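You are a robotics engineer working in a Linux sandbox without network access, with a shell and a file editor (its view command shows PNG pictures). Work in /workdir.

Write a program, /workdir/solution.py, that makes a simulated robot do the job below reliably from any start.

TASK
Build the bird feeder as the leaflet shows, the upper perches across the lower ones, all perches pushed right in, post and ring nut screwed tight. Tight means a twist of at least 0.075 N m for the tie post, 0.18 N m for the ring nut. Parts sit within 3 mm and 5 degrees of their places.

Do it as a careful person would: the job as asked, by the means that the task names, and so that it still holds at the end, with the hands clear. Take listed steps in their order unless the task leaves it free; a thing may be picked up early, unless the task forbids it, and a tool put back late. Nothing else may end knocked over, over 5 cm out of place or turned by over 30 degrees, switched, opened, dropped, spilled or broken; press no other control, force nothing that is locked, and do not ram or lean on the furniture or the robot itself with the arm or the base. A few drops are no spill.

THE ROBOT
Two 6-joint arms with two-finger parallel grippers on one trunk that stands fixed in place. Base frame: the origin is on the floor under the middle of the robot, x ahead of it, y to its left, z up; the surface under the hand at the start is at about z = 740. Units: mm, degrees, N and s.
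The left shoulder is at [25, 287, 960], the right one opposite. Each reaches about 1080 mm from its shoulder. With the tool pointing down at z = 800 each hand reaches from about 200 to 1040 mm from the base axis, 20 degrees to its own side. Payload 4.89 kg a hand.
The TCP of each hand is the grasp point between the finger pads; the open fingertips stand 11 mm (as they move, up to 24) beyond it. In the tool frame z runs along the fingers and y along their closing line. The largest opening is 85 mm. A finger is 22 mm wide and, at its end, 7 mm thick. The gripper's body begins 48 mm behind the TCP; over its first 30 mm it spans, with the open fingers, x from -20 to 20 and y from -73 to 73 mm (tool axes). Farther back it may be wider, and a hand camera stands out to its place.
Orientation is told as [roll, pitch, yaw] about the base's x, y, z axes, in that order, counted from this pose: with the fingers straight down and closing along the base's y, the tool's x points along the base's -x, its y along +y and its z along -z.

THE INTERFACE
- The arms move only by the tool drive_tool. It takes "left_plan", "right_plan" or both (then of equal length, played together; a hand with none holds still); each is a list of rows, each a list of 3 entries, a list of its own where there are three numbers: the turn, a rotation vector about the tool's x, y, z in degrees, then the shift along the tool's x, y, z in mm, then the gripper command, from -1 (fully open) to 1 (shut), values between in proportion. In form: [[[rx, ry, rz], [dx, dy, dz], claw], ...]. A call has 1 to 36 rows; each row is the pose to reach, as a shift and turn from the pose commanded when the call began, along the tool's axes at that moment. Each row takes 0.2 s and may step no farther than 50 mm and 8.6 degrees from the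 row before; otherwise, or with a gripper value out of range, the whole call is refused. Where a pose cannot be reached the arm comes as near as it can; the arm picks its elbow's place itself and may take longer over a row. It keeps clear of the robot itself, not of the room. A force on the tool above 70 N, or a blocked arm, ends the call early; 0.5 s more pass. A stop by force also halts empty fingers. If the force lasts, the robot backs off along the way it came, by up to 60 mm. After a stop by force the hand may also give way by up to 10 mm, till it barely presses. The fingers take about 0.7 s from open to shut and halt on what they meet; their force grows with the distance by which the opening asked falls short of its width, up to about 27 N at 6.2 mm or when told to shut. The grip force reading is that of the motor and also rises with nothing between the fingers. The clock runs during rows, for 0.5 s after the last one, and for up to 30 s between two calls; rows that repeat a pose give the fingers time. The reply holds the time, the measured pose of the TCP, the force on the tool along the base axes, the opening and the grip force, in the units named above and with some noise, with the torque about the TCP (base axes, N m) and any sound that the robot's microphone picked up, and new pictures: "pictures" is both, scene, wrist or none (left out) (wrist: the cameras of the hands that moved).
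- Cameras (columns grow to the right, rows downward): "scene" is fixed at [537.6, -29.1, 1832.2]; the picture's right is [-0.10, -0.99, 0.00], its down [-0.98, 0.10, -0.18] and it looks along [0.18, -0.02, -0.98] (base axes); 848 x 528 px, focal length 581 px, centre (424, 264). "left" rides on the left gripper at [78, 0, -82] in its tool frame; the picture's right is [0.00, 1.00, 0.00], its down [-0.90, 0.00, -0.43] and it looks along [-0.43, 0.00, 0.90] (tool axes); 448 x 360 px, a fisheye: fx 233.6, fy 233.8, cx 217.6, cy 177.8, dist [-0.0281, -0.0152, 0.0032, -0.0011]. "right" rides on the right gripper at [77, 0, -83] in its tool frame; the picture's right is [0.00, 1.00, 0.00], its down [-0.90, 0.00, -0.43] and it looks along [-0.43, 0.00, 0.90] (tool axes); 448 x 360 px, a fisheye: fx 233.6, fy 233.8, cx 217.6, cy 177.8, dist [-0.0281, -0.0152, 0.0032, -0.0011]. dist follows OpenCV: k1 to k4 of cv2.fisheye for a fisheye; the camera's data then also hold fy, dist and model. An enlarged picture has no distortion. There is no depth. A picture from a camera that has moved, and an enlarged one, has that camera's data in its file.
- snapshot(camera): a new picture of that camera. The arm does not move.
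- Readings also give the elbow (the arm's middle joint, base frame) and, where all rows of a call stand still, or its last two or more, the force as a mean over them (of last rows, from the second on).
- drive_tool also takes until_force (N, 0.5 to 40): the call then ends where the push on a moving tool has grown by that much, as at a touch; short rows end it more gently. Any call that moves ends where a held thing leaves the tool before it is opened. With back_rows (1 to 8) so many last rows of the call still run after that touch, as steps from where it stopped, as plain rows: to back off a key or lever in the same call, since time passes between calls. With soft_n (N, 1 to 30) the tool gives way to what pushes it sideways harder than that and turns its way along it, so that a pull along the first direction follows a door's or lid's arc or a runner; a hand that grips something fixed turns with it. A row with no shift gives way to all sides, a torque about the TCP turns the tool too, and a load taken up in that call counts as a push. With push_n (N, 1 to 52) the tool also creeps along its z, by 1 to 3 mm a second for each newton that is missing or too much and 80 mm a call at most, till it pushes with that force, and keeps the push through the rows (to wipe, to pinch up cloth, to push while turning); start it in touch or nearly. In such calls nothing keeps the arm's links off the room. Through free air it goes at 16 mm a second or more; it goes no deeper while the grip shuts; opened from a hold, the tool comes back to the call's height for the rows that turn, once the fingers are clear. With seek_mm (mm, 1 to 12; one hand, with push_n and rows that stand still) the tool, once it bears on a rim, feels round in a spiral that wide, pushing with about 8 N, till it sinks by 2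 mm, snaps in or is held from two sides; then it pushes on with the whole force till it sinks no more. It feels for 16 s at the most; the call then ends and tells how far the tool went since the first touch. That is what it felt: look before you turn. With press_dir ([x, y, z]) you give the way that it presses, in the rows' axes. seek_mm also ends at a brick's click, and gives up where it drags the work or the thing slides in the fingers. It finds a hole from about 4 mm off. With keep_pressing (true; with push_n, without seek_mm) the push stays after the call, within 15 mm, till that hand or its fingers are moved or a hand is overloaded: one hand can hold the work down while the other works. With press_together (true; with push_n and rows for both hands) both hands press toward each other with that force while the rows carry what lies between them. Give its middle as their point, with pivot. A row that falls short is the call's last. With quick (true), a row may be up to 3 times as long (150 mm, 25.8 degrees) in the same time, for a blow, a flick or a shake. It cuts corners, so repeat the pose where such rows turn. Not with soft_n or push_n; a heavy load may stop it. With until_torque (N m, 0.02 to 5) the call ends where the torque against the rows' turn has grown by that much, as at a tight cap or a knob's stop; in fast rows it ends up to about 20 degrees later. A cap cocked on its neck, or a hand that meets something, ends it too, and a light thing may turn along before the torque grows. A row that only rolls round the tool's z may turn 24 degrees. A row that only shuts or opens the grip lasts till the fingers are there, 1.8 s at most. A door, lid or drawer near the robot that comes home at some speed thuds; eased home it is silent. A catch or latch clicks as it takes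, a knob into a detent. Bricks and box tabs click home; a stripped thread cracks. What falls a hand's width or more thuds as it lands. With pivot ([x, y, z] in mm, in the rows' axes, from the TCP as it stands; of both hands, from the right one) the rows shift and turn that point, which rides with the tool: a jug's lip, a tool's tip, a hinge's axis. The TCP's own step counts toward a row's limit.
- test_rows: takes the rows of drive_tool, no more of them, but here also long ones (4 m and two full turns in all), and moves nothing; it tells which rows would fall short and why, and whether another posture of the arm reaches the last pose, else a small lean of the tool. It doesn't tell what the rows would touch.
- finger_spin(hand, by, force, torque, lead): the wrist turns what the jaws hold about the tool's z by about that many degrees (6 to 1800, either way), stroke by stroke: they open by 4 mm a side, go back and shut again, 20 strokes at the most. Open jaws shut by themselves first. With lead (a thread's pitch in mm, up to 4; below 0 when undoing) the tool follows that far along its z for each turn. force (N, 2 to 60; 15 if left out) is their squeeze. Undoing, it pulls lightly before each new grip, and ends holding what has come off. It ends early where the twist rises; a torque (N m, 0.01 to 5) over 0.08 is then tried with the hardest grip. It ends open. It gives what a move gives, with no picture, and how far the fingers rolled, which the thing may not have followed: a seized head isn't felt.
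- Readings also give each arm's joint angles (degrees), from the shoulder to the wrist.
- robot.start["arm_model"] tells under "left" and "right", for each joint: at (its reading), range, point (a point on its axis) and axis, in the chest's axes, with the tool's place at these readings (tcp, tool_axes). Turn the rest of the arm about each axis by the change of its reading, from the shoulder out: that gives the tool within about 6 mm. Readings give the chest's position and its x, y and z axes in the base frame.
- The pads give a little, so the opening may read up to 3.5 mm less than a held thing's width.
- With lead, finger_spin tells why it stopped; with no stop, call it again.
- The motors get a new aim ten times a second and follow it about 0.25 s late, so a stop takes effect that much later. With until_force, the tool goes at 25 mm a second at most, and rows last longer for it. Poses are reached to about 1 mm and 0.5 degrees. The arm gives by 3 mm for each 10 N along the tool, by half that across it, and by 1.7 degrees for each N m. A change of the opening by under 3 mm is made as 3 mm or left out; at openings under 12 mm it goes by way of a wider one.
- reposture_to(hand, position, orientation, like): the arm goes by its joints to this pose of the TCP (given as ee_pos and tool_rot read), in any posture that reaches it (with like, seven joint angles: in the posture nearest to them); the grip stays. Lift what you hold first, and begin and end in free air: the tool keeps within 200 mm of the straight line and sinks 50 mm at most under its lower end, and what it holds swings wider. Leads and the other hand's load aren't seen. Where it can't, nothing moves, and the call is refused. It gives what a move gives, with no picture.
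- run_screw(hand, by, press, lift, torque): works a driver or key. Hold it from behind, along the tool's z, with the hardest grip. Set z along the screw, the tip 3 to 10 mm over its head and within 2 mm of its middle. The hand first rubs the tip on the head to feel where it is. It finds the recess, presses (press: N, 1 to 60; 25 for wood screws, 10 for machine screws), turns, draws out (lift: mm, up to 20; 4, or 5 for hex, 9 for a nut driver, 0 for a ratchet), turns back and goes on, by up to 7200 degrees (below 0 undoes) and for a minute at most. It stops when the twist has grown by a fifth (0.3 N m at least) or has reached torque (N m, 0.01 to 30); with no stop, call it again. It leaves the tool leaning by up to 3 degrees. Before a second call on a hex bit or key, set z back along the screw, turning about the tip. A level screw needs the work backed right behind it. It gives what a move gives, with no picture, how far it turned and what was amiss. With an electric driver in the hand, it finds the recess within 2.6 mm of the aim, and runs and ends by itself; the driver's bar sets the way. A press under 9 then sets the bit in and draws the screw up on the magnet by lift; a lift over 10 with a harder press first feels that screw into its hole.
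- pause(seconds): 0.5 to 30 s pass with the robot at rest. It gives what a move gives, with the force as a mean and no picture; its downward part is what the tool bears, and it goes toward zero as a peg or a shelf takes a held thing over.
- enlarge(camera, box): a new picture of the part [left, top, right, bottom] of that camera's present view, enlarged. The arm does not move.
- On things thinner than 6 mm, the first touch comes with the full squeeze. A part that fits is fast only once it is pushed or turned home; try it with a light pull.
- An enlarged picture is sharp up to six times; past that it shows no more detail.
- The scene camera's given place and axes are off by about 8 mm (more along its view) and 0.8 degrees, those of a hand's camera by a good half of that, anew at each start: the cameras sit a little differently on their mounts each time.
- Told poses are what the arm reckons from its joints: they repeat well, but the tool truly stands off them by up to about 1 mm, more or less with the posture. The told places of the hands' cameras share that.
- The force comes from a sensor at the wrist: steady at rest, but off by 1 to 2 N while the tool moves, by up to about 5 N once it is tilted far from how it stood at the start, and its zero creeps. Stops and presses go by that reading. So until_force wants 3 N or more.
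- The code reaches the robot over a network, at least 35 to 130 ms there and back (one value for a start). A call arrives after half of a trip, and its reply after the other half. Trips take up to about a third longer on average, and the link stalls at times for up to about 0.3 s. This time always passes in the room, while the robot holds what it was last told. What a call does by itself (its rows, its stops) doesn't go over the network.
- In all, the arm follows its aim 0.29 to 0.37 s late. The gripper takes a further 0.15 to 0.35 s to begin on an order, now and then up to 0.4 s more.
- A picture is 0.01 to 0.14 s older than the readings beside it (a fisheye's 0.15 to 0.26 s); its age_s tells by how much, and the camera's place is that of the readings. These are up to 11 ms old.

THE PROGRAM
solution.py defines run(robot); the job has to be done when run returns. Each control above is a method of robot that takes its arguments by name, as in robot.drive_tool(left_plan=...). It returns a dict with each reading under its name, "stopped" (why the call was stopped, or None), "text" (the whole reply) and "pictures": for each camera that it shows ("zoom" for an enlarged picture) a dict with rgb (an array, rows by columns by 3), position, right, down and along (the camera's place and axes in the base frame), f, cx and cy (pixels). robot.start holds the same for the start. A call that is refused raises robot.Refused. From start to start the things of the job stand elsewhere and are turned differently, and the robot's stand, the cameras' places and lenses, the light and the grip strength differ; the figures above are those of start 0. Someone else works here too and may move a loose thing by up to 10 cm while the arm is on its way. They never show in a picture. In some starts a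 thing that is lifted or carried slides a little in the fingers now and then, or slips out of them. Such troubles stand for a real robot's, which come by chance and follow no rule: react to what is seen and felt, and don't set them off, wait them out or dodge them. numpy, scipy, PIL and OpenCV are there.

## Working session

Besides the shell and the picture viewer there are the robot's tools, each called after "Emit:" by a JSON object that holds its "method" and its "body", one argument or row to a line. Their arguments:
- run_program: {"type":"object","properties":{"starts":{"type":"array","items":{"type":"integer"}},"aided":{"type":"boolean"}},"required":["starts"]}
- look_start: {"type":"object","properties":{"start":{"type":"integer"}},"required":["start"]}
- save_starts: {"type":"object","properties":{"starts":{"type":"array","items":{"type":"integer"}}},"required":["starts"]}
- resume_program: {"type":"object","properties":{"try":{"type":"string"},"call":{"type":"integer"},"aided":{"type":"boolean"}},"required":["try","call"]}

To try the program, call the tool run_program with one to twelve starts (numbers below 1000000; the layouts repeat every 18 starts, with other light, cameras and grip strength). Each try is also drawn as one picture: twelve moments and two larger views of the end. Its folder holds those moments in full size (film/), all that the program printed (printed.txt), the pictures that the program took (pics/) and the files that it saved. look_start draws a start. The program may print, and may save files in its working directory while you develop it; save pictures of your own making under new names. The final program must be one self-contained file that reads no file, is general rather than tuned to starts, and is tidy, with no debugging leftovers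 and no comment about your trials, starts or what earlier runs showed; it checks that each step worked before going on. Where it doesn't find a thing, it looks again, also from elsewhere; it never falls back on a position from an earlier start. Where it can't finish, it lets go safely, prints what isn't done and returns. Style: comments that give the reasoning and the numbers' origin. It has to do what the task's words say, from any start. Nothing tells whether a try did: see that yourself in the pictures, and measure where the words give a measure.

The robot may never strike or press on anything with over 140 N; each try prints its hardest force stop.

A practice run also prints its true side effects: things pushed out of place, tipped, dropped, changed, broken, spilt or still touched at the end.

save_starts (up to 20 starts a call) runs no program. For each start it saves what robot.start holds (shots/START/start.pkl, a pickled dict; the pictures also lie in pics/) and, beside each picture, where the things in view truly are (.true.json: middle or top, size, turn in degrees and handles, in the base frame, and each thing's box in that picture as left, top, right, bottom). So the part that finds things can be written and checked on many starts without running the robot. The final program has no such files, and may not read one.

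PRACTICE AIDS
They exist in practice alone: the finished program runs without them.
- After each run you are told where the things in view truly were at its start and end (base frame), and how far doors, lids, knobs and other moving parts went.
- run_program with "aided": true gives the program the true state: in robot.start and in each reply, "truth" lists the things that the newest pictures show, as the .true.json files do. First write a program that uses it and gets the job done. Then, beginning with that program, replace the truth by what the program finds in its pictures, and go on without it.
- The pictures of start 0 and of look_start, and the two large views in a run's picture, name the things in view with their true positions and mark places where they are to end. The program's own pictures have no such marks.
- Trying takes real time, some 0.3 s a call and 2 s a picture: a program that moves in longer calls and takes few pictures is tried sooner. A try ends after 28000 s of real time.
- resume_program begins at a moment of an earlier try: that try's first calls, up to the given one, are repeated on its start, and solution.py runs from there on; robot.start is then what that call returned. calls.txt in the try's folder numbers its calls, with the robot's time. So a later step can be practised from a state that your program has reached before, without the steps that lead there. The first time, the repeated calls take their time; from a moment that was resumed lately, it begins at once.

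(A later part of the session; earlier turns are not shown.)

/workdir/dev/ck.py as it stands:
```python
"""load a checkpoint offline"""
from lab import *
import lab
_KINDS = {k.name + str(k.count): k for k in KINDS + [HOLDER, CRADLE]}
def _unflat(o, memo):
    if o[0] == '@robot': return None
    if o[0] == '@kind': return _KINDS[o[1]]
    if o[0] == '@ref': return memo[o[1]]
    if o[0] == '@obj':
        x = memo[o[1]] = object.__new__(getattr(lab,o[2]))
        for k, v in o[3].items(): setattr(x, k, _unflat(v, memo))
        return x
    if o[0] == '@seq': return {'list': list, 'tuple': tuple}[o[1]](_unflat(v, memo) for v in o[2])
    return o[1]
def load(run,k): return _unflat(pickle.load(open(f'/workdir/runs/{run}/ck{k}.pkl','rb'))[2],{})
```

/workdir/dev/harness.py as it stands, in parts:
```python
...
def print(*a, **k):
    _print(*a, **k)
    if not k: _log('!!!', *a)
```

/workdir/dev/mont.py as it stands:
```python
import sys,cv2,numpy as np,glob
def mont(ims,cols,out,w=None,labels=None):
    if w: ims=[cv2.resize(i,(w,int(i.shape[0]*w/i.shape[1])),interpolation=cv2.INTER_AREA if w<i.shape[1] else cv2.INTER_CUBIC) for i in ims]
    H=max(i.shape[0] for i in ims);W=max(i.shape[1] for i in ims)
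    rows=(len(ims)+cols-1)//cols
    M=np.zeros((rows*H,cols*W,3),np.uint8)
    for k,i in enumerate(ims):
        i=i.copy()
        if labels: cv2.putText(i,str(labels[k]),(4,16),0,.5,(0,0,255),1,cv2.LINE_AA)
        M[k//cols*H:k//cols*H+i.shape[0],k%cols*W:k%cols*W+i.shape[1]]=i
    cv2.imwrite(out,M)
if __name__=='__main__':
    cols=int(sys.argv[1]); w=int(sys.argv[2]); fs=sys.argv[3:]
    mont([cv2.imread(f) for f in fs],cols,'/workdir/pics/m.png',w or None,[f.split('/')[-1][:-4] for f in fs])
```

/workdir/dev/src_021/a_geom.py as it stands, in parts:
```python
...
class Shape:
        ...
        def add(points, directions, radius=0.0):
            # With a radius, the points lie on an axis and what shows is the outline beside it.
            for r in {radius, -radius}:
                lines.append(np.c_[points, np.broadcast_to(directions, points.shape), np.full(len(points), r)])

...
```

```bash
cd /workdir; cat src/h_job.py; cat dev/harness.py; cat dev/show.py; cat lg
```

```text
# ------------------------------------------------------------------- the job
# Places are in the dish's axes, as the parts' sizes stack up.

POST_TOP = 250
THREAD = 4.5  # the post and the nut slide on till this far from home, and have to be turned from there
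# The task asks for 0.075 and 0.18 N m; a third more, or a little over, leaves room for the sensor's error.
TORQUE = {POST: .11, NUT: .24}


class Job(Hands):
    def aim(self, arm, offset):
        """The tool's pose that has the held part at an offset from its goal."""
        return self.dish.pose @ shift(offset) @ arm.goal @ inv(arm.hold)

    def short_of(self, arm, out):
        """How far the held part still is from its goal, along the way out."""
        middle = arm.load.kind.shape.middle
        return float((apply(inv(self.dish.pose) @ arm.load.pose, middle) - apply(arm.goal, middle)) @ out)

    def bring(self, kind, homes, out, clear, arms):
        """Fetches a part and brings it clear mm out from one of its homes; returns the arm, or None if it had to be relaid."""
        homes = [home @ S for home in homes for S in kind.alike]

        def site_for(arm):
            way = [shift(self.dish.pose[:3, :3] @ out * d) for d in np.linspace(0, clear, int(clear / 30) + 2)]
            return Site([self.dish.pose @ home for home in homes], way, self.room(arm))

        arm, plan = self.fetch(kind, arms, site_for)
        if arm:
            arm.goal = homes[plan[3][0]]
            self.travel(arm, self.aim(arm, out * clear))
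            self.look_at_load(arm)
        return arm

    def push_in(self, arm, out, gate, seat, forces, host):
        """Moves the load home from gate mm out, where it meets its host; it is in once it is within seat mm.

        forces: the pushes to try in turn, once it has entered.
        """
        for tries in range(4):
            if tries:
                arm.feel(self.aim(arm, out * (gate + 5)), 10, 3)
                self.look_at_load(arm)
            self.look_at_feeder(arm, host, 1.5)
            arm.move(self.aim(arm, out * (gate + 3)))
            for force in forces:
                # The arm gives by 3 mm for each 10 N, so it aims that much and some more beyond the seat.
                arm.feel(self.aim(arm, out * -(2 + .4 * force)), force, 1.5)
                if tries and self.short_of(arm, out) > max(gate - 3, seat):
                    arm.seek(self.dish.pose[:3, :3] @ -out, 1 + tries, 10)
                left = self.short_of(arm, out)
                _log("   left", round(left, 1), force)
                if out[2] > .5 and left < -3.2:
                    break  # it came down beside its host
                if left < seat:
                    return
                if left > gate - 3:
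                    break  # it has not entered
        raise Trouble(f"the {arm.load.kind.name} does not go home")

    def thread(self, arm, entry, gate):
        """Lowers the load over the post's tip, which it meets at most entry mm above its home, down to its host."""
        post = self.built(POST)[0]
        arm.move(self.aim(arm, Z * (entry + 5)))
        self.look_at_feeder(arm, post, 1.5, apply(post.pose, Z * 215), 30)
        arm.move(self.aim(arm, Z * (entry + 4)))
        if arm.feel(self.aim(arm, Z * (gate + 5)), 5, 5) > 2:
            arm.seek(-Z, 3, 8)
            if self.short_of(arm, Z) > gate + 7 and arm.feel(self.aim(arm, Z * (gate + 5)), 5, 5) > 2:
                raise Trouble(f"the {arm.load.kind.name} caught on the post")
        self.look_at_load(arm)

    def build_in(self, arm):
        arm.load.home = arm.goal
        self.set_feeder(self.dish.pose)
        self.let_go(arm)

    def withdraw(self, arm, out, clear):
        """Takes the load out again the way it came; if it is stuck, it is left for the check to judge."""
        way = self.dish.pose[:3, :3] @ out * (clear - self.short_of(arm, out))
        if not arm.is_empty and arm.feel(shift(way) @ arm.tool, 12, 5) > 5:
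            self.build_in(arm)

    def put_on(self, kind, homes, host, entry, gate, arms, seat=1.2):
        """Lowers a part onto the feeder. entry, gate: heights over home where it passes the post's tip, and meets its host."""
        arm = self.bring(kind, homes, Z, max(entry, gate) + 15, arms)
        if arm:
            self.look_at_dish(arm)
            try:
                if entry > gate:
                    self.thread(arm, entry, gate)
                self.push_in(arm, Z, gate, seat, (8,) if kind in TORQUE else (8, 20, 35), host)
            except Trouble:
                self.withdraw(arm, Z, max(entry, gate) + 15)
                raise
            self.build_in(arm)
        return arm

    def amiss(self, arm, thing, out):
        """Looks at a part that was let go. None if it sits at home; else the pose that it has, askew or standing out."""
        shape = thing.kind.shape
        for looks in range(3):
            if looks or arm is None:
                self.free_feeder()
                arm = arm or self.nearer_arm(thing.middle)
                views = self.views_of(arm, thing.middle, 190)
                if not len(views):
                    raise Trouble(f"the {thing.kind.name} cannot be viewed")
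                self.travel(arm, views[np.abs(farness(views, arm.tool) - 1.5).argmin()])
            self.look_at_dish(arm)
            # The post's height shows only at its upper end.
            spot = apply(thing.pose, Z * 205) if thing.kind is POST else thing.middle
            picture = arm.picture(spot, min(shape.radius, 70) + 12)
            frame = pose(self.dish.pose[:3, :3], spot)
            home, along, askew = (self.refit(picture, thing, sigma, frame, [arm]) for sigma in (
                [.6, .6, .6, .5, .5, .5], np.r_[.6 + 3 * np.abs(out), .5, .5, .5], [3, 3, 5, 5, 5, 5 + 5 * looks]))
            _log("   check", thing.kind.name, [(round(f.score, 2), six(inv(frame) @ f.pose @ inv(thing.pose) @ frame)) for f in (home, along, askew)])
            # A fit with more freedom always scores a little higher, so it has to win clearly.
            if askew.score > max(home.score, along.score, LIKELY) + .08 and not near_alike(thing.kind, askew.pose, thing.pose, 2.5, 4):
                return askew.pose
            best = along if along.score > home.score + .02 else home
            if best.holds:
                return best.pose if (apply(best.pose, shape.middle) - thing.middle) @ frame[:3, :3] @ out > 2.4 else None
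        self.forget(thing)
        raise Trouble(f"the {thing.kind.name} is not in its place")

    def unchecked(self, kind):
        return next((thing for thing in self.built(kind) if not thing.done), None)

    def fit(self, kind, *how):
        """Puts a part on, as put_on does, and makes sure that it has gone right down. If not, it counts as loose again."""
        arm = None if self.unchecked(kind) else self.put_on(kind, *how)
        thing = self.unchecked(kind)
        if thing:
            seen = self.amiss(arm, thing, Z)
            if seen is not None:
                thing.home, thing.pose = None, seen
                raise Trouble(f"the {kind.name} does not sit right")
            thing.done = True

    def screw_on(self, kind, home, host, gate, handles):
        """Sets a part on its thread and spins it tight, while the left hand keeps the feeder from turning along.

        It meets the thread gate mm above home, and slides on it to within THREAD mm.
        """
        arm, at, grasp = self.right, self.dish.pose @ home, SPIN_GRASP[kind]
        sweep = [arm_cloud(RIGHT, at @ turn(Z * a) @ grasp[0][0], grasp[1][0] + OPEN)[::3] for a in range(0, 360, 30)]
        sweep.append(apply(at, kind.shape.skin))
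        thing = self.unchecked(kind)
        if not thing:
            self.steady(handles, sweep)
            if not self.put_on(kind, [shift(Z * THREAD) @ home], host, 0, gate - THREAD, [arm], 3.7):
                return
        # Only that it stands there matters as yet.
        self.amiss(None if thing else arm, self.unchecked(kind), Z)
        thing = self.unchecked(kind)
        self.steady(handles, sweep)
        # The wrist starts in the middle of its range, to have room for long strokes.
        self.hold_feeder(arm, thing, grasp, cost=lambda tools: np.abs(joints_for(arm.side, tools)[:, 5]) / 30)
        for _ in range(6):
            reply = arm.read(self.robot.finger_spin(hand=arm.name, by=1800, force=20, torque=TORQUE[kind], lead=1))
            if reply["stopped"]:
                break
        thing.home = home
        self.set_feeder(self.dish.pose)
        self.let_go(arm)
        self.free_feeder()
        seen = self.amiss(arm, thing, Z)
        if seen is not None:
            thing.home = shift(Z * (seen - thing.pose)[2, 3]) @ home
        if seen is not None or "torque asked for" not in (reply["stopped"] or ""):
            raise Trouble(f"the {kind.name} is not tight yet")
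        thing.done = True

    # -- the leaflet's steps

    def set_dish(self):
        """Step 1. The dish goes to bare table, square to the robot, as near to both arms as there is room for."""
        table = self.table
        points = np.vstack([thing.cloud for thing in self.things if thing is not self.dish])
        grid = block(table.xs, table.ys, (0,))[:, :2].reshape(len(table.xs), -1, 2)
        own = np.abs(apply(inv(self.dish.pose), np.insert(grid, 2, TABLE, axis=2))[..., :2]).max(2) < 80
        bare = (table.bare | own) & (grid[..., 0] > table.front + 5)
        free = cv2.distanceTransform(bare.astype(np.uint8), cv2.DIST_L2, 5) * 4
        apart = cKDTree(points[::5, :2]).query(grid, distance_upper_bound=160)[0]
        reach = np.maximum(*(norm(grid - PAN[:2] * [1, side], axis=2) for side in (LEFT, RIGHT)))
        # Its corners sweep a circle of 95 mm when it is turned; parts that are left beside it need room for a finger.
        cost = reach + 8 * np.maximum(105 - np.minimum(free, apart), 0) + 1.5 * np.maximum(140 - apart, 0)
        cost += .1 * norm(grid - self.dish.pose[:2, 3], axis=2)
        place = grid[np.unravel_index(cost.argmin(), cost.shape)]
        passed = cKDTree(np.linspace(self.dish.pose[:2, 3], place, 20)).query(points[:, :2])[0] < 100
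        lift = points[passed, 2].max(initial=TRAY) + 5 - TABLE
        self.move_feeder(self.dish, grasps_of(DISH), place, round(six(self.dish.pose)[5] / 90) * 90, lift)
        self.dish.done = True

    def fit_post(self):
        """Step 2. The stud stands 12 mm high."""
        self.screw_on(POST, shift(Z * 16), self.dish, 12, [self.dish])

    def fit_collar(self, storey):
        """Steps 3 and 7."""
        if storey == 0:
            homes, host = [shift(Z * 18) @ turn(Z * a) for a in (0, 90)], self.dish
        else:
            host = self.built(COLLAR)[0]
            homes = [shift(Z * 88) @ host.home @ turn(Z * 90)]
        self.fit(COLLAR, homes, host, POST_TOP - homes[0][2, 3], 8, self.arms)

    def open_side(self, kind, storey, side):
        """Turns a slotted wall that still lacks a part of this kind to an arm; returns its collar and its axes (x outward)."""
        collar = self.built(COLLAR)[storey]
        walls = [collar.home @ S for S in COLLAR.alike]
        taken = [thing.home[:3, 3] for thing in self.built(kind) if thing.done]
        walls = [W for W in walls if all(norm(place - apply(W, [45, 0, 30])) > 35 for place in taken)]
        wall = max(walls, key=lambda W: side * (self.dish.pose @ W)[1, 0])
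        self.face(wall[:3, 0], side)
        return collar, wall

    def fit_port(self, storey):
        """Steps 4 and 8."""
        collar, wall = self.open_side(PORT, storey, LEFT)
        self.fit(PORT, [wall @ shift([33.17, 0, 41.55])], collar, 28, 28, [self.left])

    def fit_perch(self, storey):
        """Steps 5 and 9. The left hand holds the collar against the push."""
        collar, wall = self.open_side(PERCH, storey, RIGHT)
        arm, out, home = self.right, wall[:3, 0], wall @ shift([49, 0, 17.7])
        self.steady([collar], height=TABLE + home[2, 3])
        perch = self.unchecked(PERCH)
        if perch:
            self.hold_feeder(arm, perch, grasps_of(PERCH))
        elif self.bring(PERCH, [home], out, 30, [arm]):
            try:
                self.push_in(arm, out, 17, 2, (6, 20, 35), self.dish)
            except Trouble:
                self.withdraw(arm, out, 30)
                raise
        else:
            return
        # A firm push makes sure that it is right in; a firmer one if it was seen to stand out.
        arm.feel(shift(self.dish.pose[:3, :3] @ out * -25) @ arm.tool, 35 if perch else 18, 1.5)
        if perch:
            self.let_go(arm)
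        else:
            self.build_in(arm)
        self.free_feeder()
        perch = self.unchecked(PERCH)
        perch.done = self.amiss(arm, perch, out) is None

    def fit_tube(self, storey):
        """Steps 6 and 10."""
        host = self.built(COLLAR)[storey]
        home = shift(Z * 56) @ host.home
        self.fit(TUBE, [home], host, POST_TOP - home[2, 3], 8, self.arms)

    def fit_roof(self):
        """Step 11."""
        self.fit(ROOF, [shift(Z * 195)], self.dish, POST_TOP - 195, 7, self.arms[::-1], 2.5)

    def fit_washer(self):
        """Step 12."""
        self.fit(WASHER, [shift(Z * 231)], self.built(ROOF)[0], POST_TOP - 231, POST_TOP - 231, self.arms[::-1])

    def fit_nut(self):
        """Step 13."""
        self.screw_on(NUT, shift(Z * 240), self.built(WASHER)[0], POST_TOP - 240, self.built(COLLAR) + self.built(TUBE))

    def steps_left(self):
        """(name, action) of the steps that are still to do, in the leaflet's order."""
        steps = [(DISH, self.set_dish), (POST, self.fit_post)]
        for storey in (0, 1):
            steps += [(kind, partial(action, storey)) for kind, action in (
                (COLLAR, self.fit_collar), (PORT, self.fit_port), (PORT, self.fit_port),
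                (PERCH, self.fit_perch), (PERCH, self.fit_perch), (TUBE, self.fit_tube))]
        steps += [(ROOF, self.fit_roof), (WASHER, self.fit_washer), (NUT, self.fit_nut)]
        left = [] if self.calibrated else [("first look", self.first_look)]
        for k, (kind, action) in enumerate(steps):
            number = sum(earlier is kind for earlier, _ in steps[:k + 1])
            if sum(thing.done for thing in self.built(kind)) < number:
                left.append((kind.name + (f" {number}" if kind.count > 1 else ""), action))
        return left

    def recover(self):
        """After trouble: empties the hands and looks over the table again."""
        for arm in self.arms:
            arm.read(self.robot.pause(seconds=.5))
            if arm.load and arm.is_empty:
                if arm.goal is not None and norm((arm.load.pose - self.dish.pose @ arm.goal)[:2, 3]) < 20:
                    # It slipped over its place and may have fallen in; the check will tell.
                    self.build_in(arm)
                else:
                    self.forget(arm.load)
                    self.let_go(arm)
        self.free_feeder()
        for arm in self.arms:
            if arm.load:
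                # Left in the hand it would be carried off the table, and a new grip may be a better one.
                self.lay(arm)
        if self.calibrated:
            self.survey()

    def finish(self):
        """Leaves the hands empty and clear of the work."""
        self.free_feeder()
        for arm in self.arms:
            if arm.load:
                arm.feel(shift(Z * (TABLE - arm.load.lowest)) @ arm.tool, 4, 5)
                self.let_go(arm)
        if self.table:
            for arm in self.arms:
                self.travel(arm, parking(arm))

    def work(self, rounds=10):
        """Does the next step; tells whether it got done in so many rounds."""
        name, troubled = self.steps_left()[0][0], False
        for _ in range(rounds):
            try:
                if troubled:
                    self.recover()
                troubled = False
                self.steps_left()[0][1]()
            except (Trouble, self.robot.Refused) as trouble:
                print(f"{name}: {trouble}")
                troubled = True
            if name not in dict(self.steps_left()):
                return True
        return False


# ======================================================== development harness
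import pickle as _pk, time as _tm, os as _os, traceback as _tb, glob as _gl, json as _js
np.set_printoptions(precision=1, suppress=True, linewidth=200)
_LOG = open('log.txt', 'w', buffering=1)
def _log(*a): _print(*a, file=_LOG)
_KINDS = {k.name + str(k.count): k for k in KINDS + [HOLDER, CRADLE]}
class _Proxy:
    def __init__(s, r): s._r = r; s.n = 0; s.start = r.start; s.Refused = r.Refused; s.truth = None; s.t = 0
    def __getattr__(s, name):
        f = getattr(s._r, name)
        def g(**kw):
            s.n += 1
            r = f(**kw)
            if r.get('truth'): s.truth = r['truth']
            s.t = r.get('time_s', s.t)
            if name not in ('enlarge', 'snapshot'):
                sd = 'left' if 'left_plan' in kw or kw.get('hand') == 'left' else 'right'
                rows = kw.get(sd + '_plan')
                o = {k: v for k, v in kw.items() if not k.endswith('_plan')}
                extra = [l.split('; the commanded')[0] for l in r['text'].split('\n') if l.strip() and not l.startswith(('left_', 'right_', 'chest', 'time', 'truth')) and 'joints allow' not in l]
                _log(f"  #{s.n} {s.t:.0f}s {sd[0]} {len(rows) if rows else name} {o or ''} p{np.array(r[sd+'_ee_pos'])} r{np.array(r[sd+'_tool_rot']).round()} F{np.array(r[sd+'_contact_force'])} g{r[sd+'_finger_gap']}", *extra)
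            return r
        return g
def _flat(o, memo):
    """classes of the solution cannot be pickled by name here, so they are stored as tagged dicts"""
    if isinstance(o, _Proxy): return ('@robot',)
    if isinstance(o, Kind): return ('@kind', o.name + str(o.count))
    if type(o).__name__ in ('Job', 'Arm', 'Thing', 'Table'):
        if id(o) in memo: return ('@ref', id(o))
        memo[id(o)] = 1
        return ('@obj', id(o), type(o).__name__, {k: _flat(v, memo) for k, v in o.__dict__.items()})
    if isinstance(o, (list, tuple)): return ('@seq', type(o).__name__, [_flat(v, memo) for v in o])
    return ('@val', o)
def _unflat(o, memo):
    if o[0] == '@robot': return _ROBOT
    if o[0] == '@kind': return _KINDS[o[1]]
    if o[0] == '@ref': return memo[o[1]]
    if o[0] == '@obj':
        x = memo[o[1]] = object.__new__(globals()[o[2]])
        for k, v in o[3].items(): setattr(x, k, _unflat(v, memo))
        return x
    if o[0] == '@seq': return {'list': list, 'tuple': tuple}[o[1]](_unflat(v, memo) for v in o[2])
    return o[1]
def _draw(p, items, name):
    im = ((p.rgb[:, :, ::-1] / 255.) ** .6 * 255).astype(np.uint8); sc = min(2, 900 / p.size.max())
    im = cv2.resize(im, None, fx=sc, fy=sc, interpolation=cv2.INTER_CUBIC)
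    for sh, T, bl in items:
        for x, y in p.lines(sh, T, bl)[1]:
            cv2.circle(im, (int(((x + .5) * sc - .5) * 16), int(((y + .5) * sc - .5) * 16)), 10, (0, 0, 255), -1, cv2.LINE_AA, 4)
    _os.makedirs('fits', exist_ok=True); cv2.imwrite(f'fits/{name}.jpg', im)
_locate, _depth = locate, [0]
_NAMES = {id(k.shape): k.name for k in KINDS}
def locate(picture, shape, expected, frame, sigma, blockers=(), tries=24, keep=4):
    t0 = _tm.time(); fit = _locate(picture, shape, expected, frame, sigma, blockers, tries, keep)
    if not _depth[0]:
        nm = _NAMES.get(id(shape), 'feeder'); c = apply(fit.pose, shape.middle); tr = ''
        if _ROBOT.truth:
            e = min((c - t['centre'] for t in _ROBOT.truth), key=norm); tr = f'vs truth {e}' if norm(e) < 15 else ''
        _log(f"  #{_ROBOT.n} fit {nm} {fit.score:.2f} n{fit.count} at {c} moved {six(inv(frame) @ fit.pose @ inv(expected) @ frame)} {tr} {_tm.time()-t0:.1f}s")
        if picture.size.max() <= 448:
            _draw(picture, [(shape, fit.pose, blockers)], f'{_ROBOT.n:04d}_{nm.replace(" ", "")}')
            if KEEP:
                _pk.dump(dict(rgb=picture.rgb, camera=picture.camera, f=picture.f, centre=picture.centre, pose=fit.pose, expected=expected, frame=frame, sigma=sigma,
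                          blockers=[(_NAMES.get(id(s)) or round(float(np.abs(s.solids[0][:, 1]).min() * 2)), T) for s, T in blockers]), open(f'fits/{_ROBOT.n:04d}_{nm.replace(" ", "")}.pkl', 'wb'))
    return fit
_recognise = recognise
def recognise(picture, kind, ups, spot, known):
    _depth[0] += 1
    try: fit = _recognise(picture, kind, ups, spot, known)
    finally: _depth[0] -= 1
    if fit and fit.merit > .3: _log(f"  recognised {kind.name} {fit.merit:.2f} at {apply(fit.pose, kind.shape.middle)} up {fit.pose[2,:3]}")
    return fit
_choose = choose
def choose(side, grasps, sites, limit=np.inf):
    t0 = _tm.time(); p = _choose(side, grasps, sites, limit)
    _log(f"  plan {'LR'[side<0]}", p and f"{p[0]:.1f} " + ' '.join(f"z{T[:3,2]} x{T[:3,0]}" for T in p[2]), f"{_tm.time()-t0:.1f}s")
    return p
_route = route
def route(*a):
    t0 = _tm.time(); r = _route(*a)
    if _tm.time() - t0 > 2: _log(f'  route {len(r)} rows {_tm.time()-t0:.1f}s')
    return r
def run(robot):
    global _ROBOT
    _ROBOT = _Proxy(robot); first = 0
    if RESUME:
        first, _ROBOT.n, flat = _pk.load(open(f'/workdir/runs/{RESUME[0]}/ck{RESUME[1]}.pkl', 'rb'))
        job = _unflat(flat, {})
        if 'scene' not in robot.start.get('pictures', {}): _ROBOT.start = {**robot.start, 'pictures': {'scene': {'rgb': np.zeros((528, 848, 3))}}}
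    else:
        job = Job(_ROBOT)
    t0 = _tm.time()
    # checkpoints of older versions
    for t in job.things: t.__dict__.setdefault('done', t.home is not None)
    for k, v in dict(calibrated=True, missed=[], shunned=[]).items(): job.__dict__.setdefault(k, v)
    for a in job.arms: a.__dict__.setdefault("aimed", a.tool); a.__dict__.setdefault("goal", None)
    while True:
        left = job.steps_left(); k = 18 - len(left)
        _pk.dump((k, _ROBOT.n, _flat(job, {})), open(f'ck{k}.pkl', 'wb'))
        _log(f'=== {k} {left[0][0] if left else "end"} call {_ROBOT.n} sim {_ROBOT.t:.0f}s real {_tm.time()-t0:.0f}s')
        if not left or k >= (LAST or 99):
            EXTRA(job)
            if not left: job.finish()
            break
        try:
            if not job.work(ROUNDS): print('GAVE UP', k, left[0][0]); break
        except Exception:
            _log(_tb.format_exc()); print('FAILED', k, left[0][0], _tb.format_exc()[-400:]); break
    _log('mounts', [six(a.mount).round(2).tolist() for a in job.arms])
_print = print
def print(*a, **k):
    _print(*a, **k)
    if not k: _log('!!!', *a)
"""show.py RUN CK FIRSTZOOMINDEX : the mosaic with the known things"""
from ck import *
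from PIL import Image
def mosaics(run):
    fs=sorted(glob.glob(f'/workdir/runs/{run}/pics/*_zoom.json'),key=lambda f:int(os.path.basename(f).split('_')[0])); sc=[f for f in fs if json.load(open(f))['position'][2]>1500]
    return [sc[i:i+16] for i in range(0,len(sc),16)]
def mosaic(fs,fix=np.eye(4)):
    t=[np.array(Image.open(f[:-4]+'png').convert('RGB')) for f in fs]; j=json.load(open(fs[0]))
    j['rgb']=np.vstack([np.hstack(t[4*r:4*r+4]) for r in range(4)]); p=Picture.told(j); return p.seen_from(fix@p.camera)
if __name__=='__main__':
    job=load(sys.argv[1],int(sys.argv[2])); p=mosaic(mosaics(sys.argv[1])[int(sys.argv[3])],job.scene_fix)
    print(job.table.front,job.table.wall,job.table.end); print([(t.kind.name,t.middle.round().tolist()) for t in job.things])
    q=p.around(np.r_[job.table.front+250,job.dish.middle[1],740],650).shrunk(2)
    cv2.imwrite('/workdir/pics/m.png',draw(q,[(t.kind.shape,t.pose) for t in job.things],1,.8))
#!/bin/bash
# lg RUN FROMSTEP [TOSTEP] : compact log
d=$(ls -d /workdir/runs/$1* | head -1)
awk -v a=$2 -v b=${3:-99} '/^=== /{on=($2>=a && $2<=b)} on' $d/log.txt | sed -E 's/; the commanded pose is now the measured one//g; s/stopped in row [0-9]+ \((left|right) hand\)/STOP/; s/ +/ /g; s/\[ /[/g; s/ [0-9.]+s$//' | cut -c1-${W:-200}
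```

```bash
cd /workdir; cat runs/021_start57/pics/006_zoom.json | head -c 900; echo; cat dev/ck.py; cat dev/lab.py | head -60; head -20 runs/021_start57/calls.txt; cat runs/021_start57/printed.txt | head -70
```

```text
{"position": [44.0, -552.8, 1141.1], "right": [0.6318, -0.7751, 0.0], "down": [-0.2052, -0.1673, -0.9643], "along": [0.7475, 0.6092, -0.2648], "f": 2901.3, "cx": 1696.0, "cy": 1056.0, "age_s": 0.084}
"""load a checkpoint offline"""
from lab import *
import lab
_KINDS = {k.name + str(k.count): k for k in KINDS + [HOLDER, CRADLE]}
def _unflat(o, memo):
    if o[0] == '@robot': return None
    if o[0] == '@kind': return _KINDS[o[1]]
    if o[0] == '@ref': return memo[o[1]]
    if o[0] == '@obj':
        x = memo[o[1]] = object.__new__(getattr(lab,o[2]))
        for k, v in o[3].items(): setattr(x, k, _unflat(v, memo))
        return x
    if o[0] == '@seq': return {'list': list, 'tuple': tuple}[o[1]](_unflat(v, memo) for v in o[2])
    return o[1]
def load(run,k): return _unflat(pickle.load(open(f'/workdir/runs/{run}/ck{k}.pkl','rb'))[2],{})
"""offline helpers on top of the real sources"""
import sys,pickle,inspect,glob,json,time,os
sys.path.insert(0,'/workdir/dev')
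from mont import mont
for _f in sorted(glob.glob('/workdir/src/[a-y]_*.py')): exec(compile(open(_f).read(),_f,'exec'))
np.set_printoptions(precision=2,suppress=True,linewidth=200)
def draw(p,items,scale=2,g=.6):
    im=((p.rgb[:,:,::-1]/255.)**g*255).astype(np.uint8)
    im=cv2.resize(im,None,fx=scale,fy=scale,interpolation=cv2.INTER_CUBIC if scale>1 else cv2.INTER_AREA)
    for k,(sh,T,*bl) in enumerate(items):
        for x,y in p.lines(sh,T,*bl)[1]:
            cv2.circle(im,(int(((x+.5)*scale-.5)*16),int(((y+.5)*scale-.5)*16)),12,[(0,0,255),(255,0,255),(255,255,0)][k%3],-1,cv2.LINE_AA,4)
    return im
def lines5(p,shape,T,blockers=()):
    eye=apply(inv(T),p.eye); P,xy,ac,l=p.lines(shape,T,blockers)
    allp=apply(T,shape.points+shape.radii[:,None]*unit(np.cross(shape.directions,shape.points-eye)))
    return P,xy,ac,l,cKDTree(allp).query(P)[1]
def defaults(fn): return {k:float(v.default) for k,v in inspect.signature(fn).parameters.items()}
def shapefit(fn,par,free,pics,Ts,iters=(4,3,3,2,2,2),view_sigma=(.5,.5,.5,.3,.3,.3),blockers=None):
    par=dict(par); T0=[T.copy() for T in Ts]; Ts=list(Ts); n=len(free); m=len(pics); p0=np.array([par[k] for k in free])
    for r in iters:
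        sh=fn(**par); D=[]
        for k in free:
            s2=fn(**{**par,k:par[k]+.004})
            f=lambda s:np.c_[s.points,s.radii,np.abs(s.directions)]
            dist,j=cKDTree(f(s2)).query(f(sh))
            D.append(np.where(dist[:,None]<.02,np.c_[s2.points[j]-sh.points,s2.radii[j]-sh.radii]/.004,0))
        D=np.array(D).reshape(n,len(sh.points),4); Js=[];O=[];S=[]
        for v,(p,T) in enumerate(zip(pics,Ts)):
            P,xy,ac,l,idx=lines5(p,sh,T,blockers[v] if blockers else ()); o,s,_=p.edges_near(xy,ac,r)
            J=np.zeros((len(o),n+6*m)); J[:,n+6*v:n+6*v+6]=np.c_[l,np.radians(np.cross(P-T[:3,3],l))]
            side=unit(np.cross(sh.directions[idx]@T[:3,:3].T,P-p.eye))
            J[:,:n]=np.einsum('knj,nj->nk',D[:,idx,:3],l@T[:3,:3])+D[:,idx,3].T*(side*l).sum(1)[:,None]
            Js.append(J);O.append(o);S.append(s)
        J=np.vstack(Js);o=np.concatenate(O);s=np.concatenate(S)
        pr=np.r_[np.full(n,1.),np.tile(1/np.array(view_sigma)**2,m)]
        cur=np.r_[np.array([par[k] for k in free])-p0,np.concatenate([np.r_[T[:3,3]-A[:3,3],six(T@inv(A))[3:]] for T,A in zip(Ts,T0)])]
        d=np.zeros(J.shape[1])
        for it in range(5):
            w=s**2/(1+((o-J@d)/(r*.3))**2)**2
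            H=J.T@(J*w[:,None])+np.diag(pr)
            # a common pose offset is free
            C=np.kron(np.ones((m,m))/m,np.diag(1/np.array(view_sigma)**2))*.995
            H[n:,n:]-=C; g=pr*cur; g[n:]-=C@cur[n:]
            d=np.linalg.solve(H,J.T@(w*o)-g)
        for i,k in enumerate(free): par[k]+=d[i]
        Ts=[about(shift(T[:3,3]),motion(d[n+6*v:n+6*v+6]))@T for v,T in enumerate(Ts)]
    sd=np.sqrt(np.diag(np.linalg.inv(H)))
    print(' '.join(f'{k}={par[k]:.2f}({sd[i]:.2f})' for i,k in enumerate(free)),'score',np.mean(s*np.exp(-o**2)))
    return par,Ts
M0={'left':motion(np.array([-2.65,7.33,3.43,-0.43,-0.38,-0.15])),'right':motion(np.array([-0.41,1.68,-3.71,0.03,-0.16,-0.18]))}
def logpics(run,ids):
    L=pickle.load(open(f'/workdir/runs/{run}/log.pkl','rb')); out=[]
    for i in ids:
        p=Picture.told(L[i]['pic']); out.append(p.seen_from(p.camera@M0[L[i]['cam']]))
    return out
def truth(n): 
    T={}
    for c in ['scene','left','right']:
        for t in json.load(open(f'/workdir/shots/{n}/pics/000_{c}.true.json'))['things']: T.setdefault((t['name'],tuple(t['centre'])),t)
1 2.9 s drive_tool
2 4.9 s drive_tool
3 7.6 s drive_tool
4 9.4 s drive_tool
5 9.4 s enlarge
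6 9.5 s enlarge
7 9.6 s enlarge
8 9.6 s enlarge
9 9.7 s enlarge
10 9.8 s enlarge
11 9.8 s enlarge
12 9.9 s enlarge
13 9.9 s enlarge
14 10.0 s enlarge
15 10.0 s enlarge
16 10.1 s enlarge
17 10.1 s enlarge
18 10.2 s enlarge
19 10.3 s enlarge
20 10.3 s enlarge
port 1: the jaws shut to 0 mm on a part of 26 mm
perch 2: no perch can be taken
perch 2: a perch is not where it was
perch 2: no perch can be taken
perch 2: a perch is not where it was
perch 2: a perch is not where it was
port 4: a port is not where it was
perch 3: a perch is not where it was
perch 3: the right arm was stopped on its way (fell short)
perch 3: a perch is not where it was
perch 3: a perch is not where it was
perch 3: a perch is not where it was
perch 3: a perch is not where it was
perch 3: no perch can be taken
ring nut: the ring nut slipped out of the right hand
ring nut: a ring nut is not where it was
ring nut: a ring nut is not where it was
ring nut: a ring nut is not where it was
ring nut: a ring nut is not where it was
ring nut: a ring nut is not where it was
ring nut: the left arm was stopped on its way (fell short)
ring nut: the left arm was stopped on its way (fell short)
ring nut: a ring nut is not where it was
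ring nut: there is no free way for the right arm
GAVE UP 17 ring nut
```

View /workdir/runs/021_start57/pics/000_scene.png

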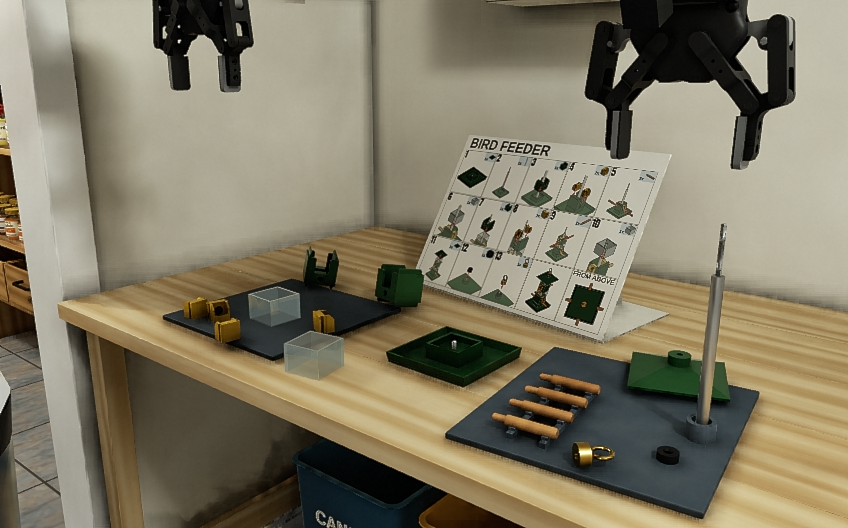

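```bash
cd /workdir; python3 - <<'E'
import glob,json,os
rows=[]
for f in glob.glob('shots/*/pics/000_scene.json')+glob.glob('runs/*/pics/000_scene.json'):
    j=json.load(open(f)); n=f.split('/')[1]; n=int(n.split('start')[-1])
    rows.append((n%18,n,[round(x) for x in j['position']],[round(x,2) for x in j['along']],round(j['f'])))
seen=set()
for r in sorted(rows):
    if r[1] in seen: continue
    seen.add(r[1]); print(r)
E
```

```text
(0, 0, [538, -29, 1832], [0.18, -0.02, -0.98], 581)
(0, 36, [584, -66, 1839], [0.09, -0.01, -1.0], 516)
(0, 54, [538, -290, 1785], [0.22, 0.26, -0.94], 641)
(1, 1, [522, -141, 1796], [0.24, 0.14, -0.96], 582)
(1, 37, [510, 250, 1789], [0.28, -0.22, -0.94], 725)
(2, 2, [542, 41, 1862], [0.19, -0.04, -0.98], 725)
(2, 38, [526, 626, 1606], [0.31, -0.53, -0.79], 578)
(2, 56, [516, 80, 1854], [0.23, -0.07, -0.97], 725)
(3, 3, [518, 41, 1849], [0.21, -0.04, -0.98], 572)
(3, 57, [44, -553, 1141], [0.75, 0.61, -0.26], 725)
(4, 4, [446, -140, 1854], [0.25, 0.13, -0.96], 606)
(5, 5, [547, -138, 1825], [0.16, 0.09, -0.98], 544)
(6, 6, [670, 154, 1805], [0.11, -0.26, -0.96], 524)
(7, 7, [590, -289, 1792], [0.15, 0.21, -0.96], 542)
(8, 8, [516, 11, 1842], [0.24, -0.06, -0.97], 725)
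(9, 9, [671, -194, 1808], [0.15, 0.21, -0.97], 546)
(9, 45, [678, -4, 1833], [0.14, 0.01, -0.99], 635)
(9, 63, [651, 62, 1827], [0.19, -0.05, -0.98], 625)
(10, 10, [585, -90, 1843], [0.18, -0.02, -0.98], 725)
(10, 64, [467, -199, 1812], [0.28, 0.06, -0.96], 637)
(11, 11, [607, -108, 1843], [0.14, 0.05, -0.99], 580)
(12, 12, [292, -348, 1594], [0.44, 0.43, -0.79], 681)
(13, 13, [505, 151, 1833], [0.25, -0.15, -0.96], 697)
(14, 14, [632, 166, 1831], [0.19, -0.06, -0.98], 699)
(15, 15, [555, -207, 1818], [0.16, 0.22, -0.96], 543)
(16, 16, [454, 21, 1805], [0.26, -0.0, -0.97], 659)
(16, 70, [499, -80, 1808], [0.18, 0.07, -0.98], 591)
(17, 17, [551, -136, 1899], [0.15, 0.01, -0.99], 636)
```

Emit:
{"method": "save_starts", "body": {
  "starts": [100,101,102,103,104,105,106,107,108,109,110,111,112,113,114,115,116,117,118,119]
}}

```text
shots/100: start.pkl, pics/000_scene.true.json, pics/000_right.true.json, pics/000_left.true.json
shots/101: start.pkl, pics/000_scene.true.json, pics/000_right.true.json, pics/000_left.true.json
shots/102: start.pkl, pics/000_scene.true.json, pics/000_right.true.json, pics/000_left.true.json
shots/103: start.pkl, pics/000_scene.true.json, pics/000_right.true.json, pics/000_left.true.json
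shots/104: start.pkl, pics/000_scene.true.json, pics/000_right.true.json, pics/000_left.true.json
shots/105: start.pkl, pics/000_scene.true.json, pics/000_right.true.json, pics/000_left.true.json
shots/106: start.pkl, pics/000_scene.true.json, pics/000_right.true.json, pics/000_left.true.json
shots/107: start.pkl, pics/000_scene.true.json, pics/000_right.true.json, pics/000_left.true.json
shots/108: start.pkl, pics/000_scene.true.json, pics/000_right.true.json, pics/000_left.true.json
shots/109: start.pkl, pics/000_scene.true.json, pics/000_right.true.json, pics/000_left.true.json
shots/110: start.pkl, pics/000_scene.true.json, pics/000_right.true.json, pics/000_left.true.json
shots/111: start.pkl, pics/000_scene.true.json, pics/000_right.true.json, pics/000_left.true.json
shots/112: start.pkl, pics/000_scene.true.json, pics/000_right.true.json, pics/000_left.true.json
shots/113: start.pkl, pics/000_scene.true.json, pics/000_right.true.json, pics/000_left.true.json
shots/114: start.pkl, pics/000_scene.true.json, pics/000_right.true.json, pics/000_left.true.json
shots/115: start.pkl, pics/000_scene.true.json, pics/000_right.true.json, pics/000_left.true.json
shots/116: start.pkl, pics/000_scene.true.json, pics/000_right.true.json, pics/000_left.true.json
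shots/117: start.pkl, pics/000_scene.true.json, pics/000_right.true.json, pics/000_left.true.json
shots/118: start.pkl, pics/000_scene.true.json, pics/000_right.true.json, pics/000_left.true.json
shots/119: start.pkl, pics/000_scene.true.json, pics/000_right.true.json, pics/000_left.true.json
```

Emit:
{"method": "save_starts", "body": {
  "starts": [120,121,122,123,124,125,126,127,128,129,130,131,132,133,134,135,136,137,138,139]
}}

```text
shots/120: start.pkl, pics/000_scene.true.json, pics/000_right.true.json, pics/000_left.true.json
shots/121: start.pkl, pics/000_scene.true.json, pics/000_right.true.json, pics/000_left.true.json
shots/122: start.pkl, pics/000_scene.true.json, pics/000_right.true.json, pics/000_left.true.json
shots/123: start.pkl, pics/000_scene.true.json, pics/000_right.true.json, pics/000_left.true.json
shots/124: start.pkl, pics/000_scene.true.json, pics/000_right.true.json, pics/000_left.true.json
shots/125: start.pkl, pics/000_scene.true.json, pics/000_right.true.json, pics/000_left.true.json
shots/126: start.pkl, pics/000_scene.true.json, pics/000_right.true.json, pics/000_left.true.json
shots/127: start.pkl, pics/000_scene.true.json, pics/000_right.true.json, pics/000_left.true.json
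shots/128: start.pkl, pics/000_scene.true.json, pics/000_right.true.json, pics/000_left.true.json
shots/129: start.pkl, pics/000_scene.true.json, pics/000_right.true.json, pics/000_left.true.json
shots/130: start.pkl, pics/000_scene.true.json, pics/000_right.true.json, pics/000_left.true.json
shots/131: start.pkl, pics/000_scene.true.json, pics/000_right.true.json, pics/000_left.true.json
shots/132: start.pkl, pics/000_scene.true.json, pics/000_right.true.json, pics/000_left.true.json
shots/133: start.pkl, pics/000_scene.true.json, pics/000_right.true.json, pics/000_left.true.json
shots/134: start.pkl, pics/000_scene.true.json, pics/000_right.true.json, pics/000_left.true.json
shots/135: start.pkl, pics/000_scene.true.json, pics/000_right.true.json, pics/000_left.true.json
shots/136: start.pkl, pics/000_scene.true.json, pics/000_right.true.json, pics/000_left.true.json
shots/137: start.pkl, pics/000_scene.true.json, pics/000_right.true.json, pics/000_left.true.json
shots/138: start.pkl, pics/000_scene.true.json, pics/000_right.true.json, pics/000_left.true.json
shots/139: start.pkl, pics/000_scene.true.json, pics/000_right.true.json, pics/000_left.true.json
```

Emit:
{"method": "save_starts", "body": {
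  "starts": [140,141,142,143,144,145,146,147,148,149,150,151,152,153,154,155,156,157,158,159]
}}

```text
shots/140: start.pkl, pics/000_scene.true.json, pics/000_right.true.json, pics/000_left.true.json
shots/141: start.pkl, pics/000_scene.true.json, pics/000_right.true.json, pics/000_left.true.json
shots/142: start.pkl, pics/000_scene.true.json, pics/000_right.true.json, pics/000_left.true.json
shots/143: start.pkl, pics/000_scene.true.json, pics/000_right.true.json, pics/000_left.true.json
shots/144: start.pkl, pics/000_scene.true.json, pics/000_right.true.json, pics/000_left.true.json
shots/145: start.pkl, pics/000_scene.true.json, pics/000_right.true.json, pics/000_left.true.json
shots/146: start.pkl, pics/000_scene.true.json, pics/000_right.true.json, pics/000_left.true.json
shots/147: start.pkl, pics/000_scene.true.json, pics/000_right.true.json, pics/000_left.true.json
shots/148: start.pkl, pics/000_scene.true.json, pics/000_right.true.json, pics/000_left.true.json
shots/149: start.pkl, pics/000_scene.true.json, pics/000_right.true.json, pics/000_left.true.json
shots/150: start.pkl, pics/000_scene.true.json, pics/000_right.true.json, pics/000_left.true.json
shots/151: start.pkl, pics/000_scene.true.json, pics/000_right.true.json, pics/000_left.true.json
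shots/152: start.pkl, pics/000_scene.true.json, pics/000_right.true.json, pics/000_left.true.json
shots/153: start.pkl, pics/000_scene.true.json, pics/000_right.true.json, pics/000_left.true.json
shots/154: start.pkl, pics/000_scene.true.json, pics/000_right.true.json, pics/000_left.true.json
shots/155: start.pkl, pics/000_scene.true.json, pics/000_right.true.json, pics/000_left.true.json
shots/156: start.pkl, pics/000_scene.true.json, pics/000_right.true.json, pics/000_left.true.json
shots/157: start.pkl, pics/000_scene.true.json, pics/000_right.true.json, pics/000_left.true.json
shots/158: start.pkl, pics/000_scene.true.json, pics/000_right.true.json, pics/000_left.true.json
shots/159: start.pkl, pics/000_scene.true.json, pics/000_right.true.json, pics/000_left.true.json
```

```bash
cd /workdir; python3 - <<'E'
import glob,json,os,numpy as np
rows=[]
for f in glob.glob('shots/*/pics/000_scene.json'):
    j=json.load(open(f)); n=f.split('/')[1]; n=int(n.split('start')[-1])
    el=np.degrees(np.arcsin(-j['along'][2]))
    rows.append((round(el),n,n%18,[round(x) for x in j['position']],round(j['f'])))
rows.sort()
print(len(rows), [r[0] for r in rows])
for r in rows:
    if r[0]<62: print(r)
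E
```

```text
78 [25, 38, 38, 41, 42, 49, 52, 53, 59, 61, 66, 68, 69, 69, 69, 70, 70, 70, 70, 71, 71, 71, 71, 71, 71, 72, 72, 72, 72, 72, 73, 73, 73, 73, 74, 74, 74, 74, 74, 74, 74, 74, 75, 75, 75, 75, 76, 76, 76, 77, 77, 77, 77, 77, 77, 77, 78, 78, 78, 78, 78, 78, 79, 79, 79, 79, 79, 79, 80, 80, 80, 80, 80, 81, 81, 81, 82, 82]
(25, 152, 8, [-28, -967, 1404], 725)
(38, 109, 1, [526, -695, 1397], 538)
(38, 135, 9, [487, 712, 1395], 583)
(41, 101, 11, [614, -1016, 1684], 725)
(42, 114, 6, [441, 554, 1473], 583)
(49, 127, 1, [530, 674, 1554], 594)
(52, 12, 12, [292, -348, 1594], 681)
(53, 100, 10, [502, 454, 1634], 574)
(59, 142, 16, [514, -462, 1656], 636)
(61, 143, 17, [598, -671, 1719], 568)
```

```bash
cd /workdir; python3 dev/mont.py 2 848 shots/152/pics/000_scene.png shots/109/pics/000_scene.png shots/135/pics/000_scene.png shots/101/pics/000_scene.png shots/114/pics/000_scene.png shots/127/pics/000_scene.png; cat dev/mont.py
```

```text
import sys,cv2,numpy as np,glob
def mont(ims,cols,out,w=None,labels=None):
    if w: ims=[cv2.resize(i,(w,int(i.shape[0]*w/i.shape[1])),interpolation=cv2.INTER_AREA if w<i.shape[1] else cv2.INTER_CUBIC) for i in ims]
    H=max(i.shape[0] for i in ims);W=max(i.shape[1] for i in ims)
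    rows=(len(ims)+cols-1)//cols
    M=np.zeros((rows*H,cols*W,3),np.uint8)
    for k,i in enumerate(ims):
        i=i.copy()
        if labels: cv2.putText(i,str(labels[k]),(4,16),0,.5,(0,0,255),1,cv2.LINE_AA)
        M[k//cols*H:k//cols*H+i.shape[0],k%cols*W:k%cols*W+i.shape[1]]=i
    cv2.imwrite(out,M)
if __name__=='__main__':
    cols=int(sys.argv[1]); w=int(sys.argv[2]); fs=sys.argv[3:]
    mont([cv2.imread(f) for f in fs],cols,'/workdir/pics/m.png',w or None,[f.split('/')[-1][:-4] for f in fs])
```

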